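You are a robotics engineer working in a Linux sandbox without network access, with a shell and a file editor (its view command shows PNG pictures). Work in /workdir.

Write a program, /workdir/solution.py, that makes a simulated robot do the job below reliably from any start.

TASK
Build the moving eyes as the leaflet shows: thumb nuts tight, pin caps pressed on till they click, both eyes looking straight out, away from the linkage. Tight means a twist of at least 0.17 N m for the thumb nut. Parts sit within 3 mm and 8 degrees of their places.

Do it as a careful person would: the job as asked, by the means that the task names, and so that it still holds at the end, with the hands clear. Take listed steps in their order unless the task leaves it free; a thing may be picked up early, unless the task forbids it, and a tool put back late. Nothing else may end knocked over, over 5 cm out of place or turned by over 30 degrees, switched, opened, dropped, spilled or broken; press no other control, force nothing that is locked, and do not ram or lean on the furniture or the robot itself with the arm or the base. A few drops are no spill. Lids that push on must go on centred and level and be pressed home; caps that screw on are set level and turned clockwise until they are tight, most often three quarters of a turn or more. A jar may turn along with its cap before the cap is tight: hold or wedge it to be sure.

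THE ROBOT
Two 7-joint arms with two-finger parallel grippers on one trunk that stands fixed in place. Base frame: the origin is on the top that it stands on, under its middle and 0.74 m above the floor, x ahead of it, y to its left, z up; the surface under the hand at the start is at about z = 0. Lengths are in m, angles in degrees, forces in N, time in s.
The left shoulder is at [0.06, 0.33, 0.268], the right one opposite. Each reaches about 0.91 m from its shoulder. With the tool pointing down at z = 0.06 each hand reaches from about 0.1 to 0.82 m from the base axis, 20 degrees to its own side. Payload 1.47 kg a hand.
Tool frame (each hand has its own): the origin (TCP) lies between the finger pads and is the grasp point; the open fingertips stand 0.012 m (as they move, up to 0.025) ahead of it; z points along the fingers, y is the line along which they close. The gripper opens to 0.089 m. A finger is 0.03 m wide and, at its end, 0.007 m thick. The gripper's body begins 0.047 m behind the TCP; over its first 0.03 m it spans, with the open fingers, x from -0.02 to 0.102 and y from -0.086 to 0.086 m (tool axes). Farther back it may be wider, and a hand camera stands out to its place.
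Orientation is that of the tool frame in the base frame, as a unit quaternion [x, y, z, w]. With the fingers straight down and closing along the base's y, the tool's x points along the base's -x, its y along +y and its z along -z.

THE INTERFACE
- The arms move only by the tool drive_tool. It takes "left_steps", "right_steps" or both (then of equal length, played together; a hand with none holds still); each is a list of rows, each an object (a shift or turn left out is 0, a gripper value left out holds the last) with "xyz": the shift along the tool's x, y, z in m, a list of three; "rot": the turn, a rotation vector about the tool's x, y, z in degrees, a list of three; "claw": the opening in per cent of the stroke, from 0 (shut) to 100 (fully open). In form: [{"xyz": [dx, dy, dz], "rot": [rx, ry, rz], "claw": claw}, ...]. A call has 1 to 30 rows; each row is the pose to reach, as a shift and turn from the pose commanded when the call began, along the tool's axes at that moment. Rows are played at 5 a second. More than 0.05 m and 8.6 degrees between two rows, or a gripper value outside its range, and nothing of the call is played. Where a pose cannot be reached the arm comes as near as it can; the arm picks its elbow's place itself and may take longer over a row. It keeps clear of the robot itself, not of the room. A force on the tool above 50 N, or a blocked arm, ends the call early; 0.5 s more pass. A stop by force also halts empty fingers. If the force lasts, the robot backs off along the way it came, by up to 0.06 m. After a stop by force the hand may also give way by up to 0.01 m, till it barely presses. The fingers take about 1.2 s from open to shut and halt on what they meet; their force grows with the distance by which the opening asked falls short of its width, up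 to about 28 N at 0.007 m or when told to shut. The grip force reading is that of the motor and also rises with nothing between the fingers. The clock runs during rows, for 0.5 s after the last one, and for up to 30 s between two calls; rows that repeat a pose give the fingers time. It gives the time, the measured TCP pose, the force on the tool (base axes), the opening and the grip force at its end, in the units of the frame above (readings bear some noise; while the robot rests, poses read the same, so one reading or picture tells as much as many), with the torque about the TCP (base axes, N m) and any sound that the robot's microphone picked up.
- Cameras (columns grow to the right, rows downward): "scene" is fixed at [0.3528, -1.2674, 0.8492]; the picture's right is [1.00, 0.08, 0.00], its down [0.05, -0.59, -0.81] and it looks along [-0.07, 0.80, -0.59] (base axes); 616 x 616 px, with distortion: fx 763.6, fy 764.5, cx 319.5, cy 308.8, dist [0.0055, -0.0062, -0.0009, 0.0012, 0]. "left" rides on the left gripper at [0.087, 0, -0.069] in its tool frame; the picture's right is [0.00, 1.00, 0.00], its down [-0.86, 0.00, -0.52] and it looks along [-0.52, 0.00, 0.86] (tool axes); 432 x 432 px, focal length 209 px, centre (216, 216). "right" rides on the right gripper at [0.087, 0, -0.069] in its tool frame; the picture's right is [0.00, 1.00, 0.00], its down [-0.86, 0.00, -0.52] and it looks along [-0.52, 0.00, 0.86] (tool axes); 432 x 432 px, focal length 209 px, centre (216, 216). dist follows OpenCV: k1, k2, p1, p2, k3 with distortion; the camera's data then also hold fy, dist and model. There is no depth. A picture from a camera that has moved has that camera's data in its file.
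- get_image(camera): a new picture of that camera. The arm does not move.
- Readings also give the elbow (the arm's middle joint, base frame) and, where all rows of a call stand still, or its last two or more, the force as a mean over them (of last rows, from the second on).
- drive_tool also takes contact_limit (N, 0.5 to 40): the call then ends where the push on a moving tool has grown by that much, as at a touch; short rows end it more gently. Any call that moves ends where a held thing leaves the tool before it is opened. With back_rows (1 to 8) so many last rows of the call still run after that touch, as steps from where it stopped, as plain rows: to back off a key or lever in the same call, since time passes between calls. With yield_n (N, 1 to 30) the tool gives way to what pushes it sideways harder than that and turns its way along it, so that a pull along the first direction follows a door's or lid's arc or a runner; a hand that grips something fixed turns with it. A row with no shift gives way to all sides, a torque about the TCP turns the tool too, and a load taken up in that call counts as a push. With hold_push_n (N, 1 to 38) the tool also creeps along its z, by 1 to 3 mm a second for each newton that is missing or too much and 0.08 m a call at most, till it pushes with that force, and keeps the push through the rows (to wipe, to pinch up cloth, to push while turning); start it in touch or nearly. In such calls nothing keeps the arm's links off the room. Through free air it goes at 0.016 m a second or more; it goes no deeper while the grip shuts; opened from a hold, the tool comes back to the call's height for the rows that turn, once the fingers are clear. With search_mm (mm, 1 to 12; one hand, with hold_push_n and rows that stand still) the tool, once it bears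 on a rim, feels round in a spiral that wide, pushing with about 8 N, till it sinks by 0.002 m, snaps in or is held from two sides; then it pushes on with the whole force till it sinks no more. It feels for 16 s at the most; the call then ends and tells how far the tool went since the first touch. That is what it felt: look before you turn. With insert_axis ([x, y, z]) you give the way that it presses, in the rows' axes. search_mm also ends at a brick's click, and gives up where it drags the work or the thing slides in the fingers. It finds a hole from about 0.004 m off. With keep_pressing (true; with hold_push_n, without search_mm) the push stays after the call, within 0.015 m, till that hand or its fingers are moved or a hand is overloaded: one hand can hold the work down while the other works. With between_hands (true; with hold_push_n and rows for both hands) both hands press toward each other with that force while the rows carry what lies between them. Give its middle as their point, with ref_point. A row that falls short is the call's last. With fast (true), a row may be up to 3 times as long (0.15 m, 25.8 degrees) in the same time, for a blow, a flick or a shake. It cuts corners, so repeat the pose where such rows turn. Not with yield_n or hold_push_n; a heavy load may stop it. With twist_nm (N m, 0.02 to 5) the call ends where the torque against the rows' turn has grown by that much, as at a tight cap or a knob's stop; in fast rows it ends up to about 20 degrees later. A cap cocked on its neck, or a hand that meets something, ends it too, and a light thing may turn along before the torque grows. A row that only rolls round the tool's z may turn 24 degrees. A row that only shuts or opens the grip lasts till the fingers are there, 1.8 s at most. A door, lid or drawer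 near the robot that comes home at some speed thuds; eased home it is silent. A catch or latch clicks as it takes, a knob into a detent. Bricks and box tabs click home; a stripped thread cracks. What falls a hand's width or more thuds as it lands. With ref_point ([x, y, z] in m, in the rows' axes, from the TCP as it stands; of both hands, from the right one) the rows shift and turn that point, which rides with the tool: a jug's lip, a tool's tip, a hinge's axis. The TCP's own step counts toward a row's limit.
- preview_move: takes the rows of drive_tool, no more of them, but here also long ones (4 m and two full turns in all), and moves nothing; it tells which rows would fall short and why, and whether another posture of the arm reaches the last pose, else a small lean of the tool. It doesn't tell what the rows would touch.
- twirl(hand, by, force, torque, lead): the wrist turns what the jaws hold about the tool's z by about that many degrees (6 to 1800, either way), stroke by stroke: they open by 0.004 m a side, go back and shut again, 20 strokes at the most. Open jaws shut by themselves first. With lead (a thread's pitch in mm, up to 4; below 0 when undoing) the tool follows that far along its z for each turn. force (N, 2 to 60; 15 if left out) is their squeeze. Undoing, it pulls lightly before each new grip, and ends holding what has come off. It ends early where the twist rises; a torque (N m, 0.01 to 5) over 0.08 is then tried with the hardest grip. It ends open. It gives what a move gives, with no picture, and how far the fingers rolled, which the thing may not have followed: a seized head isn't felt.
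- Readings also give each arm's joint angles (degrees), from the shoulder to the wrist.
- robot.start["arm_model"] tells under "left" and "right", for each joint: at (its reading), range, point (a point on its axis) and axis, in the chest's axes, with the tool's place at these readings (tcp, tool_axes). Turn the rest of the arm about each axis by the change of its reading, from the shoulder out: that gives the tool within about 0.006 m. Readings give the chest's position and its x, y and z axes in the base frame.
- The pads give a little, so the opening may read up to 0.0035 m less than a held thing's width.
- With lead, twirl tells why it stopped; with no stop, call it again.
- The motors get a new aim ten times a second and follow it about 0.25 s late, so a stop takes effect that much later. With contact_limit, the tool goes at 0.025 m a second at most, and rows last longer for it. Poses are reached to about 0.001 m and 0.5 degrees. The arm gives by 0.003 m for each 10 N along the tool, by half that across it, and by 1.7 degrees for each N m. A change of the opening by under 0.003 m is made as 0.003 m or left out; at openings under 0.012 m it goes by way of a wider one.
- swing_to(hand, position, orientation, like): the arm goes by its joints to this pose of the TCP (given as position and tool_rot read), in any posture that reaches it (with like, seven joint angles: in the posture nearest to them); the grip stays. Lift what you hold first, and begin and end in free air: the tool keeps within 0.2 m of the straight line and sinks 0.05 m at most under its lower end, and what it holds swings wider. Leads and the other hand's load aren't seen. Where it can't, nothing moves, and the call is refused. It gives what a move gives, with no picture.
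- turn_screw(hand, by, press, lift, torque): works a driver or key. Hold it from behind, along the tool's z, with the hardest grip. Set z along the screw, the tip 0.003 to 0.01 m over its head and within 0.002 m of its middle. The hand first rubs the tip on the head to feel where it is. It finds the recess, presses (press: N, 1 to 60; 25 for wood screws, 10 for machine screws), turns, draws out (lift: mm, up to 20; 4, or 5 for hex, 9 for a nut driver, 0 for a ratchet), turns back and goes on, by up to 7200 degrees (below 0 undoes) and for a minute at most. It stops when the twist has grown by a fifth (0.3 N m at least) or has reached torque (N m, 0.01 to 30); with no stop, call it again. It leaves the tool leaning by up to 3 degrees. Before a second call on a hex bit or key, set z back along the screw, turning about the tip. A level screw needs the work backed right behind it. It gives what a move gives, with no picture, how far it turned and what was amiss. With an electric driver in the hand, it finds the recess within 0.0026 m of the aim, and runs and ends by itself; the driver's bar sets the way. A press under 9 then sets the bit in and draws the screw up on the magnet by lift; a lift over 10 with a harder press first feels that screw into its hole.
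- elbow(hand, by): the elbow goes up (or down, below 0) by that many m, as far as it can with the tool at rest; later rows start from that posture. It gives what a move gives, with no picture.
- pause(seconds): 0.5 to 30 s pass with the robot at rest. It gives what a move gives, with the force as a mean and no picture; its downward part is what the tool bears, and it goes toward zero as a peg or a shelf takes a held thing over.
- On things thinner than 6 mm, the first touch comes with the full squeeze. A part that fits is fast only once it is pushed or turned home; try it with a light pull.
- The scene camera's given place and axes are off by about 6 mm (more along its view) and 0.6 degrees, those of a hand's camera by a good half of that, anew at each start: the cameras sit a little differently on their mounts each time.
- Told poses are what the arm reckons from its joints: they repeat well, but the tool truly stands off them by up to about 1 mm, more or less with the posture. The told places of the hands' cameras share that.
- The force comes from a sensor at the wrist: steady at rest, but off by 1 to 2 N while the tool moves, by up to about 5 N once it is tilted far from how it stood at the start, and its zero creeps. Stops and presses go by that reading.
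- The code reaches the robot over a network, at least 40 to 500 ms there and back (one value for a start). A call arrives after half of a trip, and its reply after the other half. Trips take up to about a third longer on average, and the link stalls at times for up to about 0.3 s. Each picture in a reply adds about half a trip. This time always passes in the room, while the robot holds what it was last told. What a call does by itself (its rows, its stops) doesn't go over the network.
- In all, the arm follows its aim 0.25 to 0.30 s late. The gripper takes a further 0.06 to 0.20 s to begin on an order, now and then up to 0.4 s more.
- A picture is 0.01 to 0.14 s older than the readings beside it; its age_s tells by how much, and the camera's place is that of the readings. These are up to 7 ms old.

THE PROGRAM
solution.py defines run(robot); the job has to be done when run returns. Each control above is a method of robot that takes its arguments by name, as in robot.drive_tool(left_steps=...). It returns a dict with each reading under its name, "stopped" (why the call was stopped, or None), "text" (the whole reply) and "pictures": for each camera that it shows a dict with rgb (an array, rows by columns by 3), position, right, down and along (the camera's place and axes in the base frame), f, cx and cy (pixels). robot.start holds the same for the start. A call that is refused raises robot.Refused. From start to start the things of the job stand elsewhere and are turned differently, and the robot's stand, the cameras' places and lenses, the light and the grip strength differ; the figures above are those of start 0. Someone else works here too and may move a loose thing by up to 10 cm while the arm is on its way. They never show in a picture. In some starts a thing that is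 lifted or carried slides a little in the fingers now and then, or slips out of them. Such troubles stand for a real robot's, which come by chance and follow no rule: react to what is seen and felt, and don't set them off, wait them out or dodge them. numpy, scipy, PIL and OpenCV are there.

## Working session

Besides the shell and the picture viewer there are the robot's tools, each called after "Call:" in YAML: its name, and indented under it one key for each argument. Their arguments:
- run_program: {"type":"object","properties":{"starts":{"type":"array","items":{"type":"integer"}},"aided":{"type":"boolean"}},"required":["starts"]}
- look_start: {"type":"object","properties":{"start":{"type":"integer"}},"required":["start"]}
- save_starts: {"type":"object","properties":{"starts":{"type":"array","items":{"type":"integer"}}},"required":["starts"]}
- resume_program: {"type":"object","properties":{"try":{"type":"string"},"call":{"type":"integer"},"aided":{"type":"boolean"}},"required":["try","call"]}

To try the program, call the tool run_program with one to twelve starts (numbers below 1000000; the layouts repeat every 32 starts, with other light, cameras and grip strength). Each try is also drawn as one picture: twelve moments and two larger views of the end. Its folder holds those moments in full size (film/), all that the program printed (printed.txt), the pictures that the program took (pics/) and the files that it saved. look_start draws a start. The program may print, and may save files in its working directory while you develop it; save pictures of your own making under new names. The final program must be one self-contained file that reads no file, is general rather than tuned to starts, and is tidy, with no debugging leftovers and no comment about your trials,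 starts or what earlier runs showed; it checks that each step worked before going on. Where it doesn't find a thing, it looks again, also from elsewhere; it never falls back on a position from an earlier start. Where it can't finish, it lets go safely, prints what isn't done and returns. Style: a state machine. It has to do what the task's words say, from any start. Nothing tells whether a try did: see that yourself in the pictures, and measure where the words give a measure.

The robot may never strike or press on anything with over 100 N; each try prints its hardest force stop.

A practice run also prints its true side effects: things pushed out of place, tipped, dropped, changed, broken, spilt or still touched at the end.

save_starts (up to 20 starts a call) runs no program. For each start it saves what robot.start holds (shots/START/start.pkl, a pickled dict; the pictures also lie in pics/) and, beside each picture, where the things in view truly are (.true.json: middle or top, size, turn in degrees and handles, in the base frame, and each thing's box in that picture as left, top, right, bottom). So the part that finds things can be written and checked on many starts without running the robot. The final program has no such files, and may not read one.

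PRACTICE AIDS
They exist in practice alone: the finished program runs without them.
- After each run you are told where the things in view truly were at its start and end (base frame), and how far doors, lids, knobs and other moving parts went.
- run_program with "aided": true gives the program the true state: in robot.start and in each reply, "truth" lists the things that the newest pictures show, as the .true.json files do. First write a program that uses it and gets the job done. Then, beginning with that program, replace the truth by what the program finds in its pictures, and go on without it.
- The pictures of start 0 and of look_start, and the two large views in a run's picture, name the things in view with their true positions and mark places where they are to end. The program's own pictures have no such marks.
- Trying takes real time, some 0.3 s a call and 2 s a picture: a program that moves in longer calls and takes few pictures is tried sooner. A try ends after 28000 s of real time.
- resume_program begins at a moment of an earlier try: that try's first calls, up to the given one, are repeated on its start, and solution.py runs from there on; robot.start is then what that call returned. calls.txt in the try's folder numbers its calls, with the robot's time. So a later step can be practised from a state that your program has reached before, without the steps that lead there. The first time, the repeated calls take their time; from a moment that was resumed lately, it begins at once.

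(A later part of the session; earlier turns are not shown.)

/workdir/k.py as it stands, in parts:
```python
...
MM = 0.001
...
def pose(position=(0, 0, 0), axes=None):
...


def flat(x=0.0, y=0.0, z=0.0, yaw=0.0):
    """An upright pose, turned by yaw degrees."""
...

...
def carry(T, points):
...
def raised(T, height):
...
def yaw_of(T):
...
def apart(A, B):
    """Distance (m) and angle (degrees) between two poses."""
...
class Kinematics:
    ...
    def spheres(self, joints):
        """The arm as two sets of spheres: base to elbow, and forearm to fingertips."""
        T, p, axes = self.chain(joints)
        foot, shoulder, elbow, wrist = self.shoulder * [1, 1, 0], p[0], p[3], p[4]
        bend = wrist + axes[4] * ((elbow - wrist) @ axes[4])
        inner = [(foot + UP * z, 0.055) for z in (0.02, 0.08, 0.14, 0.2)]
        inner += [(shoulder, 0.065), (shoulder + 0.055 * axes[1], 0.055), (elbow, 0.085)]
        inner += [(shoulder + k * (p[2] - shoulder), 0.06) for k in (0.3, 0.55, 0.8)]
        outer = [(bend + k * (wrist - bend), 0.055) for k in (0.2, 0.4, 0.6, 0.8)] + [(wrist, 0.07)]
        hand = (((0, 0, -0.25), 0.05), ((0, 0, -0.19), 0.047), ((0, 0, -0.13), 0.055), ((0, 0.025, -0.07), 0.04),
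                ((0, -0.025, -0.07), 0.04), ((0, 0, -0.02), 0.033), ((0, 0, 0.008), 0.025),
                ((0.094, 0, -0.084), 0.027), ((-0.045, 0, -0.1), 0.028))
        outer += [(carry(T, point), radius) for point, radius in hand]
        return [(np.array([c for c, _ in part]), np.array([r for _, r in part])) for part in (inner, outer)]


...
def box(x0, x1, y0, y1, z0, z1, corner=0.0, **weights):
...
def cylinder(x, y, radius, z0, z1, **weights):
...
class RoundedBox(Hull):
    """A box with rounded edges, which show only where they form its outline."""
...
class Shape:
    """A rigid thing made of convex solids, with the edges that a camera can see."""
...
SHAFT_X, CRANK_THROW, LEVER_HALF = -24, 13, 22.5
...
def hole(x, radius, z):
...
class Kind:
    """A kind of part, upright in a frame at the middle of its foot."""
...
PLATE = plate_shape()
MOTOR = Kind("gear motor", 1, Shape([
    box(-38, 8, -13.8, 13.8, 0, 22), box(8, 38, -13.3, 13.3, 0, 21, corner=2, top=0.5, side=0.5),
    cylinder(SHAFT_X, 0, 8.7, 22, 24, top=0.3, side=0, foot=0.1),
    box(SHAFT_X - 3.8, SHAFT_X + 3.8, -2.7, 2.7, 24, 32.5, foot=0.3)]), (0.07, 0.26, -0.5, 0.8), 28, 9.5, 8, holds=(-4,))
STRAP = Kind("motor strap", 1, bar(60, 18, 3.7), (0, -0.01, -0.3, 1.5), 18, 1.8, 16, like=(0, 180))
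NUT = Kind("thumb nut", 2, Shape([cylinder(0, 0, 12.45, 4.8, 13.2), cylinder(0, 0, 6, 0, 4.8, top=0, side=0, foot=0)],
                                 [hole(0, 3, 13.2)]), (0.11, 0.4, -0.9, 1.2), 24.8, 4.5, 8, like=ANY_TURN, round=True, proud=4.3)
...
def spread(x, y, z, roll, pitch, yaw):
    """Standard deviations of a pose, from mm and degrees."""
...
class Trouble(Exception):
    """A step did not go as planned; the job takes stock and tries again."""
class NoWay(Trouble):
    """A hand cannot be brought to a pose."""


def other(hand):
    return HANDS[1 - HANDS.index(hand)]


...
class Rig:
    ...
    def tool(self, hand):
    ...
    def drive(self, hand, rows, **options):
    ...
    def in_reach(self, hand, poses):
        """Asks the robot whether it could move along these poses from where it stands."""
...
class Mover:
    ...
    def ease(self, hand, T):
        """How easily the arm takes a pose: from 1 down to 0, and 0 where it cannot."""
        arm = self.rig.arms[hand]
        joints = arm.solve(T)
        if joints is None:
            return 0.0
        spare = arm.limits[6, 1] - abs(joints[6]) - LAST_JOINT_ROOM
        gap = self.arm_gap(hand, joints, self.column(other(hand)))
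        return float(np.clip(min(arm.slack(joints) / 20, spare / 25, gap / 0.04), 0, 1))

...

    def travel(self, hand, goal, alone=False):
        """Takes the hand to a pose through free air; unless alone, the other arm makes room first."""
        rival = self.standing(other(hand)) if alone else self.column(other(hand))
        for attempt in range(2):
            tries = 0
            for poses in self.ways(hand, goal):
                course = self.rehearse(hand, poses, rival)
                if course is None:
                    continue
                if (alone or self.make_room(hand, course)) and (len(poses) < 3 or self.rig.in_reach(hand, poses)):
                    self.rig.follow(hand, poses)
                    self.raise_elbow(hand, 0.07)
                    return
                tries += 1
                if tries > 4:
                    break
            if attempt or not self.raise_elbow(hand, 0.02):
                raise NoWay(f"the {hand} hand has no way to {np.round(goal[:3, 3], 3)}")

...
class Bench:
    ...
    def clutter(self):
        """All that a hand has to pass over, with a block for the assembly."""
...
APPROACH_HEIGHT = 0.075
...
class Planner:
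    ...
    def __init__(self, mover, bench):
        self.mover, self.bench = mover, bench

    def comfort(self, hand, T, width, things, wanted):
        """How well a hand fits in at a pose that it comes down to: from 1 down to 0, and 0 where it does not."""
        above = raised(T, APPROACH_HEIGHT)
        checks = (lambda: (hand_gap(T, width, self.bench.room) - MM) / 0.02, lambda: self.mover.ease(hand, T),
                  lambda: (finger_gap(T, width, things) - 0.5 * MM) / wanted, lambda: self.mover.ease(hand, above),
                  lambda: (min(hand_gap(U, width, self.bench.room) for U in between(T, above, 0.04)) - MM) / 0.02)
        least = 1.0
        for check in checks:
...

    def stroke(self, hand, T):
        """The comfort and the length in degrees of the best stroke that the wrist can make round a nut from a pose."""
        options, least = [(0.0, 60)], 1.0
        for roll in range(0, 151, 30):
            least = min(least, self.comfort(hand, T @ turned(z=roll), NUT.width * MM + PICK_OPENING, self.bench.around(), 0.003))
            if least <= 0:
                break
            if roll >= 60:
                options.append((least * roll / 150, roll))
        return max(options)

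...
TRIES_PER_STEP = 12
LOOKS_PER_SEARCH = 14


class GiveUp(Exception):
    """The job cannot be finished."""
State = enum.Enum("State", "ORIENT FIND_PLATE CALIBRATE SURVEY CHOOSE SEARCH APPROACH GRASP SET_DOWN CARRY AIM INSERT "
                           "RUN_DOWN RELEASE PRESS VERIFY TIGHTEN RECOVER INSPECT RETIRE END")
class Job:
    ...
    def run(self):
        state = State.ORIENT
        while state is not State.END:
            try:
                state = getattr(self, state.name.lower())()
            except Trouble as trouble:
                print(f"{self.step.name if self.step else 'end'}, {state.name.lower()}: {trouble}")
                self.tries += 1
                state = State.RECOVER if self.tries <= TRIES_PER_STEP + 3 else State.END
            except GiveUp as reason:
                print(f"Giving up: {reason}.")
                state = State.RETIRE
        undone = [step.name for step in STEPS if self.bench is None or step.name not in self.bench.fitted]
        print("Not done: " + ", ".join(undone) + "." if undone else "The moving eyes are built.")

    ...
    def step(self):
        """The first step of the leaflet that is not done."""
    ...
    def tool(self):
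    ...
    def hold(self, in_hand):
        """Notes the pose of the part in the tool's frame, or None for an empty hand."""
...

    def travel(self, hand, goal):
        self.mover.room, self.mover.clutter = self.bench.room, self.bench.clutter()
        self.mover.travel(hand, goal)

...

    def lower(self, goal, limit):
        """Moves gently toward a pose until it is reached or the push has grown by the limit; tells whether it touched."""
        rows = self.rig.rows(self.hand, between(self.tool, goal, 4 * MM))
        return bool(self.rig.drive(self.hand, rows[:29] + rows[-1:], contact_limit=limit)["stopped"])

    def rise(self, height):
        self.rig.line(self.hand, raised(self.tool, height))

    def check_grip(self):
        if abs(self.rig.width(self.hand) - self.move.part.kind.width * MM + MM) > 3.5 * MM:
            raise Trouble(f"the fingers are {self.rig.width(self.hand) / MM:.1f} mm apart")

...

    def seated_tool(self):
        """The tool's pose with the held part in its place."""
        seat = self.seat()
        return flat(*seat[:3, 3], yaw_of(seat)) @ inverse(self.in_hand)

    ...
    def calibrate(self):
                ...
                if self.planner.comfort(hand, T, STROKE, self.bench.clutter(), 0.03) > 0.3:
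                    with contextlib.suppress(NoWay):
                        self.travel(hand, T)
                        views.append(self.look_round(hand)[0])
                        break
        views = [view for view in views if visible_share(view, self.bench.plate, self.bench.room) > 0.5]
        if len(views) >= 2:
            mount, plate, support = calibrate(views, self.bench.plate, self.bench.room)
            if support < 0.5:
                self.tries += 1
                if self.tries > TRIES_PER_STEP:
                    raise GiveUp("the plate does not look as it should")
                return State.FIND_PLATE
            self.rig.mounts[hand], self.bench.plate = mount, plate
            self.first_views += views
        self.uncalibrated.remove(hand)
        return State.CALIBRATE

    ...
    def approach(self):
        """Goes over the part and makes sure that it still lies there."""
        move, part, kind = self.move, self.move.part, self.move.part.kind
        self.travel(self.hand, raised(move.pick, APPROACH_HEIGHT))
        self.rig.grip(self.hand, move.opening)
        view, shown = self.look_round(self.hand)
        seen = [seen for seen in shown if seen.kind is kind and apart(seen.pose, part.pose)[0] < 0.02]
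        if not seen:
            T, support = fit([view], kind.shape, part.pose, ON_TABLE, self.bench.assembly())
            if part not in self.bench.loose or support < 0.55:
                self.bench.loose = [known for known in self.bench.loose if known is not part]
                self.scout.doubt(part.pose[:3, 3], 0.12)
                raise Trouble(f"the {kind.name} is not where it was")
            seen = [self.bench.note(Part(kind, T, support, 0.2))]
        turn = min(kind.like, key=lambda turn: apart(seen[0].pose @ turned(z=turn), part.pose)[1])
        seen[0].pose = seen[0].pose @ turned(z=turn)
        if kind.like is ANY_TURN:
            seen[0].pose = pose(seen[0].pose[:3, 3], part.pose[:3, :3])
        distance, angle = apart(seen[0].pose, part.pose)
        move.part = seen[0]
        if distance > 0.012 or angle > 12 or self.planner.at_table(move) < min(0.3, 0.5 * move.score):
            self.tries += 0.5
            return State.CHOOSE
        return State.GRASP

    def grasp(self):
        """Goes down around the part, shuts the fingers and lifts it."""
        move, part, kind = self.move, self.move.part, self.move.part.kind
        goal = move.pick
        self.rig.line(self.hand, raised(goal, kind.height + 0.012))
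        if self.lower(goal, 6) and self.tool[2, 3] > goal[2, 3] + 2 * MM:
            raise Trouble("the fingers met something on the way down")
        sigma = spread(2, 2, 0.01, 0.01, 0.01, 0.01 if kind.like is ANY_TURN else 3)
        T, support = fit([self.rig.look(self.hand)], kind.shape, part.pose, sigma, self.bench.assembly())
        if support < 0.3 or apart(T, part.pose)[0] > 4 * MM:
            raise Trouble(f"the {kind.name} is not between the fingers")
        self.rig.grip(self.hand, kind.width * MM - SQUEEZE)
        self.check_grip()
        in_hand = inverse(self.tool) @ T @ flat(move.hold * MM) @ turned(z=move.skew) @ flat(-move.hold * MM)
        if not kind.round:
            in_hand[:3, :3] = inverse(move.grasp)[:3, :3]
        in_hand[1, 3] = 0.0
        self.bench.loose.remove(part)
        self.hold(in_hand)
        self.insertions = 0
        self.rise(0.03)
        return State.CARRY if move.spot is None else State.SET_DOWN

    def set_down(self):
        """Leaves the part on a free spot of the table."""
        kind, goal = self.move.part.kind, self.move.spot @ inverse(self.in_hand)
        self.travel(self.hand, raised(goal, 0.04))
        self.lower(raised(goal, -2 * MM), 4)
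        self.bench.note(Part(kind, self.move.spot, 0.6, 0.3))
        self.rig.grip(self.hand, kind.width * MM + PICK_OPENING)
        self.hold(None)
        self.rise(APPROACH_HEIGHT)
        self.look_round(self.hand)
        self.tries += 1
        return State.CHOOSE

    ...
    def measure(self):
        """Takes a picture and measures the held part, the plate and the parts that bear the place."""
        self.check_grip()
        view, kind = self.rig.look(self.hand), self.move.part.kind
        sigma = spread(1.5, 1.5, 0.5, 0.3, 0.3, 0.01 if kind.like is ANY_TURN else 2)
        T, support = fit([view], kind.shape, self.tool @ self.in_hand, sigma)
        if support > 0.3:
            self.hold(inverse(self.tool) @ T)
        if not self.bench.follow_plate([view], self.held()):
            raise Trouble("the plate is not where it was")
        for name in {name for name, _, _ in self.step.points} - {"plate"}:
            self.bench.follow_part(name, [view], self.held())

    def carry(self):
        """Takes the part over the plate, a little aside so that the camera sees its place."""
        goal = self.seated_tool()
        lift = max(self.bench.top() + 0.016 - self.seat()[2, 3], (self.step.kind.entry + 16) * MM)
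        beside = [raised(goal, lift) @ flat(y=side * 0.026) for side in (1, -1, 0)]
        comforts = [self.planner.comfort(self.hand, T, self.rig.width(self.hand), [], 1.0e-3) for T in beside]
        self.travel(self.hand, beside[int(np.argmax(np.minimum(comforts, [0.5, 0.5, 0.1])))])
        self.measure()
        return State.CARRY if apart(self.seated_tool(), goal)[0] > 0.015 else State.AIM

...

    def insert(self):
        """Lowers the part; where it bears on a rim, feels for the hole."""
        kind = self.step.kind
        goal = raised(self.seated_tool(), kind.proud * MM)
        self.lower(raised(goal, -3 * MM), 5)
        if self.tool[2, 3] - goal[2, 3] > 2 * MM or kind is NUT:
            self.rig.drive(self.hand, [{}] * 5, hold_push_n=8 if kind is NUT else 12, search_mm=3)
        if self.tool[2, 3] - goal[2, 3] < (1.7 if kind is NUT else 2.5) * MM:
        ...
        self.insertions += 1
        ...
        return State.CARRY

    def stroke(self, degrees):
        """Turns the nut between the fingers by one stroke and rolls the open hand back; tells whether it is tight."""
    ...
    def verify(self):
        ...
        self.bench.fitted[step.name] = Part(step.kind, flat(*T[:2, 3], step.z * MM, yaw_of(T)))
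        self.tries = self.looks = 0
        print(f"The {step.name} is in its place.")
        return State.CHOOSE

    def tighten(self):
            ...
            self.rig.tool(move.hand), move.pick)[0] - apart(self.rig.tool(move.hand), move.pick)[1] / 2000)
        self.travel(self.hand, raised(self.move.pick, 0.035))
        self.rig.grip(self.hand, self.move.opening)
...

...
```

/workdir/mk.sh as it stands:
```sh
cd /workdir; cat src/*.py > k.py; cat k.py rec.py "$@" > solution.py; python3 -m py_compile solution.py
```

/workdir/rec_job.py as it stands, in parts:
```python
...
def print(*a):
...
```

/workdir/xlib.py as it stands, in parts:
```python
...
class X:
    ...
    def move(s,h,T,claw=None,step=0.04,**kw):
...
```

View /workdir/tmp/a.png

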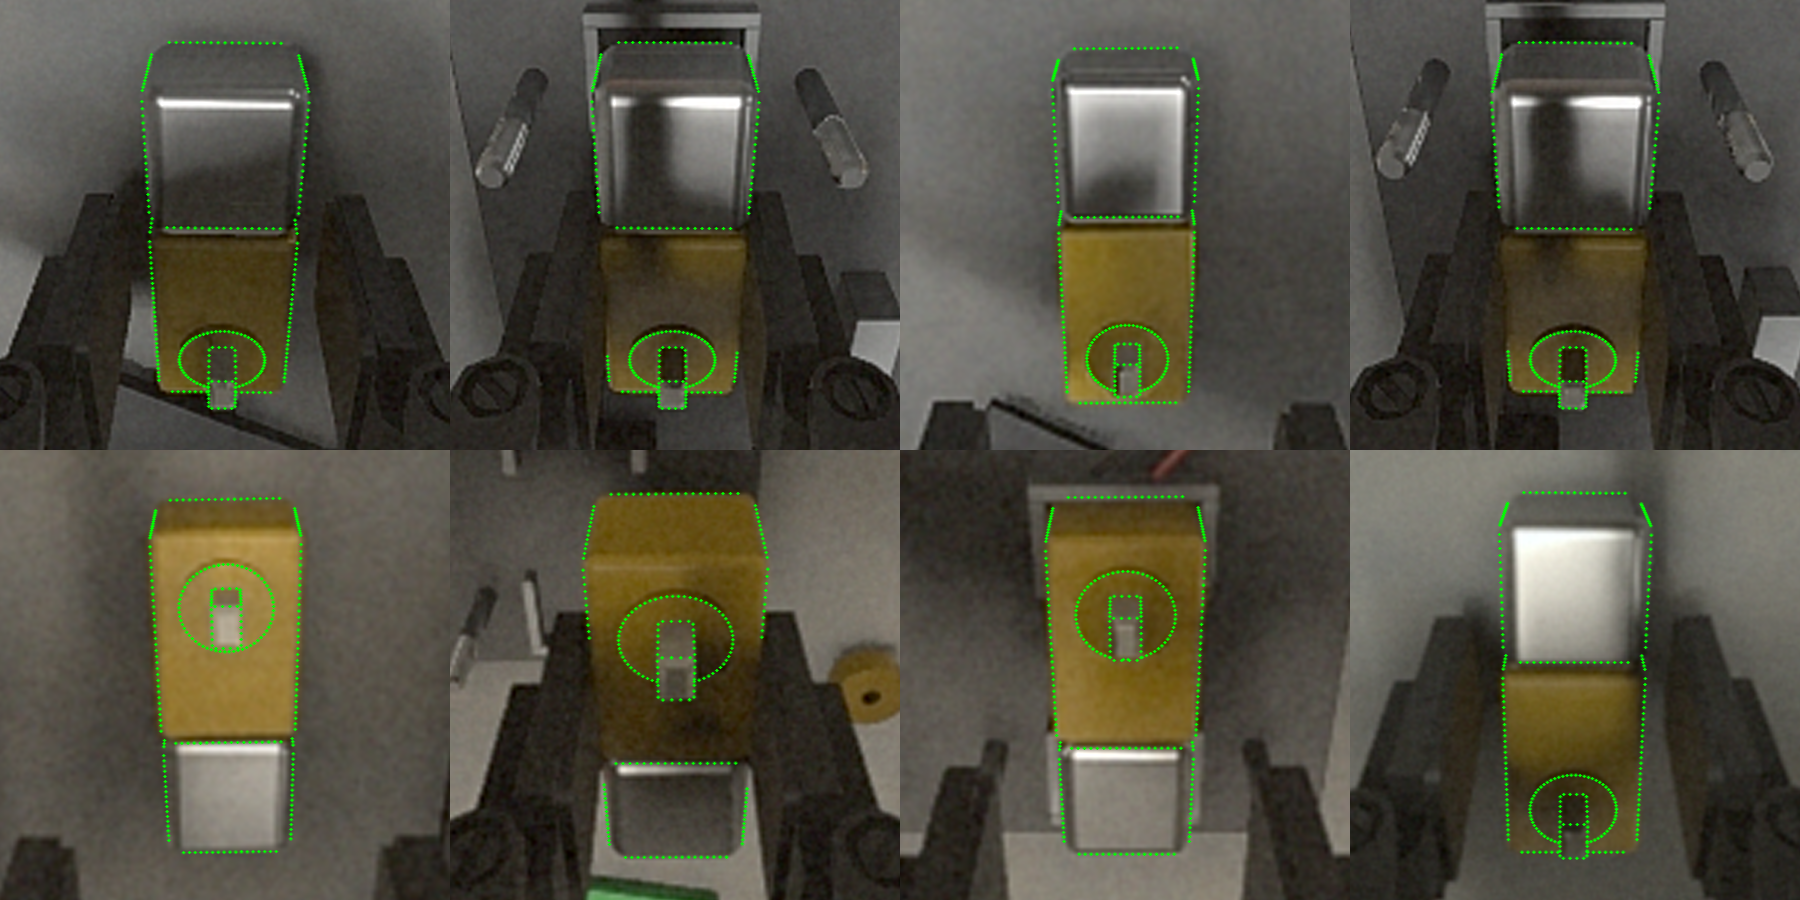

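```bash
cd /workdir && cat > pm.py <<'E'
def sub(path, old, new, count=1):
    p='/workdir/src/'+path+'.py'; s=open(p).read()
    assert s.count(old)>=1, ('missing',path,old[:60])
    assert count!=1 or s.count(old)==1, ('many',path,old[:60])
    open(p,'w').write(s.replace(old,new))
def between(path, start, end, new):
    p='/workdir/src/'+path+'.py'; s=open(p).read()
    assert s.count(start)==1, ('start',path,start,s.count(start))
    a=s.index(start); b=s.index(end,a+1) if end else len(s)
    open(p,'w').write(s[:a]+new+s[b:])
E
python3 - <<'E'
from pm import *
between('d_models','MOTOR = Kind(','STRAP = Kind','''MOTOR = Kind("gear motor", 1, Shape([
    RoundedBox((-38, -14, 0), (8, 14, 22.2), 2.5), RoundedBox((8, -13.9, 0), (37.9, 13.9, 22), 2.6),
    cylinder(SHAFT_X, 0, 9, 21, 24.2, top=0.5, side=0, foot=0),
    box(SHAFT_X - 4, SHAFT_X + 4, -2.6, 2.6, 24.2, 32.5, top=2, side=1.5, foot=1)]), (0.07, 0.26, -0.5, 0.8), 28, 9.5, 7.5, holds=(-4,))
''')
sub('b_arm','''((0, 0.025, -0.07), 0.04),
                ((0, -0.025, -0.07), 0.04),''','''((0, 0.035, -0.06), 0.04),
                ((0, -0.035, -0.06), 0.04),''')
sub('l_plan','''        self.mover, self.bench = mover, bench

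    def comfort(''','''        self.mover, self.bench = mover, bench
        self.failures = []

    def prospect(self, hand, T):
        """From 1 down to 0 at a pose in which this hand has already failed."""
        gaps = [apart(T, U) for failed, U in self.failures if failed == hand]
        return math.prod(1 - math.exp(-(distance / 0.04) ** 2 - (angle / 40) ** 2) for distance, angle in gaps)

    def comfort(''')
sub('l_plan','''                return 0.0
        return least

''','''                return 0.0
        return least * self.prospect(hand, T)

''')
sub('h_motion','''    def travel(self, hand, goal, alone=False):
        """Takes the hand to a pose through free air; unless alone, the other arm makes room first."""''','''    def travel(self, hand, goal, onward=(), alone=False):
        """Takes the hand through free air to a pose from which it can go onward; unless alone, the other arm makes room."""''')
sub('h_motion','''(len(poses) < 3 or self.rig.in_reach(hand, poses))''','''self.rig.in_reach(hand, [*poses, *onward])''')
sub('h_motion','''                raise NoWay(f"the {hand} hand has no way to {np.round(goal[:3, 3], 3)}")''','''                raise NoWay(hand, [goal, *onward][-1])''')
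sub('g_rig','''    """A hand cannot be brought to a pose."""
''','''    """A hand cannot be brought to a pose."""

    def __init__(self, hand, goal):
        super().__init__(f"the {hand} hand has no way to {np.round(goal[:3, 3], 3)}")
        self.hand, self.goal = hand, goal
''')
sub('m_job','''                self.tries += 1
                state = State.RECOVER''','''                if isinstance(trouble, NoWay) and self.planner:
                    self.planner.failures.append((trouble.hand, trouble.goal))
                self.tries += 1
                state = State.RECOVER''')
sub('m_job','''    def travel(self, hand, goal):
        self.mover.room, self.mover.clutter = self.bench.room, self.bench.clutter()
        self.mover.travel(hand, goal)''','''    def travel(self, hand, goal, *onward):
        self.mover.room, self.mover.clutter = self.bench.room, self.bench.clutter()
        self.mover.travel(hand, goal, onward)''')
between('m_job','    def lower(self','    def rise(','''    def lower(self, goal, limit, pace=3 * MM, via=()):
        """Moves gently toward a pose until it is reached or the push has grown by the limit; tells whether it touched."""
        pace = max(pace, apart(self.tool, goal)[0] / 25)
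        rows = self.rig.rows(self.hand, [*via, *between([self.tool, *via][-1], goal, pace), goal])
        if self.rig.drive(self.hand, rows, contact_limit=limit)["stopped"]:
            self.check_held()
            return True
        if apart(self.tool, goal)[0] > 4 * MM:
            raise NoWay(self.hand, goal)
        return False

''')
sub('m_job','''    def check_grip(self):
        if abs(''','''    def check_held(self):
        if self.in_hand is not None and abs(''')
sub('m_job','''        self.check_grip()
        in_hand = inv''','''        in_hand = inv''')
sub('m_job','''        self.hold(in_hand)
        self.insertions = 0
''','''        self.hold(in_hand)
        self.insertions = 0
        self.check_held()
''')
sub('m_job','        self.check_grip()\n','        self.check_held()\n')
sub('m_job','''self.travel(self.hand, raised(move.pick, APPROACH_HEIGHT))''','''self.travel(self.hand, raised(move.pick, APPROACH_HEIGHT), move.pick)''')
sub('m_job','''            raise Trouble("the fingers met something on the way down")
        sigma''','''            self.planner.failures.append((self.hand, goal))
            raise Trouble("the fingers met something on the way down")
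        sigma''')
sub('m_job','''        self.travel(self.hand, raised(goal, 0.04))
        self.lower(raised(goal, -2 * MM), 4)''','''        self.travel(self.hand, raised(goal, 0.04), goal)
        self.lower(raised(goal, -2 * MM), 4, 2 * MM)''')
sub('m_job','''[0.5, 0.5, 0.1])))])''','''[0.5, 0.5, 0.1])))], goal)''')
sub('m_job','''self.travel(self.hand, raised(self.move.pick, 0.035))''','''self.travel(self.hand, raised(self.move.pick, 0.035), self.move.pick)''')
between('m_job','    def insert(self','    def stroke(','''    def probe(self):
        """Tries a long part lightly at places round the aim until it goes in; returns the pose to go down to, or None."""
        for x, y, yaw in PROBES:
            goal = flat(*carry(flat(yaw=yaw_of(self.tool)), (x * MM, y * MM, 0))) @ self.seated_tool(yaw)
            over, inside = (raised(goal, (self.step.kind.entry + height) * MM) for height in (2, -3.5))
            if not self.lower(inside, 3, 0.45 * MM, via=[raised(self.tool, max(0.0, over[2, 3] - self.tool[2, 3])), over]):
                return goal
        return None

    def insert(self):
        """Lowers the part; where it bears on a rim, feels for the hole."""
        kind = self.step.kind
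        goal = raised(self.seated_tool(), kind.proud * MM) if kind.round else self.probe()
        if goal is not None:
            self.lower(raised(goal, -3 * MM), 5, 1.5 * MM)
            if kind is NUT or (kind.round and self.tool[2, 3] - goal[2, 3] > 2 * MM):
                self.rig.drive(self.hand, [{}] * 5, hold_push_n=8 if kind is NUT else 12, search_mm=3, insert_axis=(-self.tool[2, :3]).tolist())
            elif self.tool[2, 3] - goal[2, 3] > 2 * MM:
                self.lower(raised(goal, -3 * MM), 10, MM)
            if self.tool[2, 3] - goal[2, 3] < (1.7 if kind is NUT else 2.2) * MM:
                return State.RUN_DOWN if kind is NUT else State.RELEASE
        self.insertions += 1
        self.rise(self.seated_tool()[2, 3] + (kind.entry + 12) * MM - self.tool[2, 3])
        if self.insertions >= 3:
            raise Trouble(f"the {kind.name} does not go down")
        return State.CARRY

''')
sub('m_job','''    def seated_tool(self):
        """The tool's pose with the held part in its place."""
        seat = self.seat()
        return flat(*seat[:3, 3], yaw_of(seat)) @''','''    def seated_tool(self, turn=0.0):
        """The tool's pose with the held part in its place."""
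        seat = self.seat()
        return flat(*seat[:3, 3], yaw_of(seat) + turn) @''')
sub('m_job','''LOOKS_PER_SEARCH = 14
''','''LOOKS_PER_SEARCH = 14
PROBES = ((0, 0, 0), (0.8, 0, 0), (-0.8, 0, 0), (0, 0.7, 0), (0, -0.7, 0), (0, 0, 1), (0, 0, -1), (1.6, 0, 0), (-1.6, 0, 0),
          (0.8, 0.7, 0), (-0.8, -0.7, 0), (0.8, -0.7, 0), (-0.8, 0.7, 0))      # mm along and across the fingers, degrees
''')
sub('m_job','if support < 0.5:\n                self.tries += 1','if support < 0.7 - 0.05 * self.tries:\n                self.tries += 1')
sub('m_job','''                if self.tries > TRIES_PER_STEP:
                    raise GiveUp("the plate does''','''                if self.tries > 5:
                    raise GiveUp("the plate does''')
sub('m_job','''        self.tries = self.looks = 0
        print(f"The {step.name}''','''        self.tries = self.looks = 0
        self.planner.failures.clear()
        print(f"The {step.name}''')
sub('m_job','''        sigma = spread(1.5, 1.5, 0.5, 0.3, 0.3, 0.01''','''        sigma = spread(1.5, 1.5, 0.5, 0.3, 0.3, 0.01''')
E
sh mk.sh; cat ins.py; python3 d5.py 0 6 2>&1 | tail -5
```

```text
import sys,re,pickle,glob
from k import *
for d in sorted(sum((glob.glob('runs/'+a+'*') for a in sys.argv[1:]),[])):
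    D=pickle.load(open(d+'/log.pkl','rb')); out=[]
    for e in D['events']:
        if e['tag'].endswith(':insert'):
            cs=[c for c in D['calls'] if e['n0']<c[0]<=e['n']]; s=[c for c in cs if 'search_mm' in c[2]]
            k=[k for k in s[0][3] if 'went since' in k] if s else None
            out.append(e['tag'].split(':')[0]+(' S%s'%(np.array(s[0][3][k[0]])*1000).round(1).tolist() if k else ' S?' if s else '')+('' if re.search('RELEASE|RUN',e['out']) else ' FAIL'))
        if e['tag'].endswith(':press'):
            cs=[c for c in D['calls'] if e['n0']<c[0]<=e['n']]; h=e['snap']['move']['hand']
            out.append('P%.0f%s'%(max(c[3][h+'_ft_force'][2] for c in cs),'*'*sum('heard' in c[3] for c in cs)))
    print(d[5:],' | '.join(out))
Traceback (most recent call last):
  File "/workdir/d5.py", line 13, in <module>
    for m,pts in S.patches(np.zeros_like(hid)):
                 ~~~~~~~~~^^^^^^^^^^^^^^^^^^^^
TypeError: Scene.patches() takes 1 positional argument but 2 were given
```

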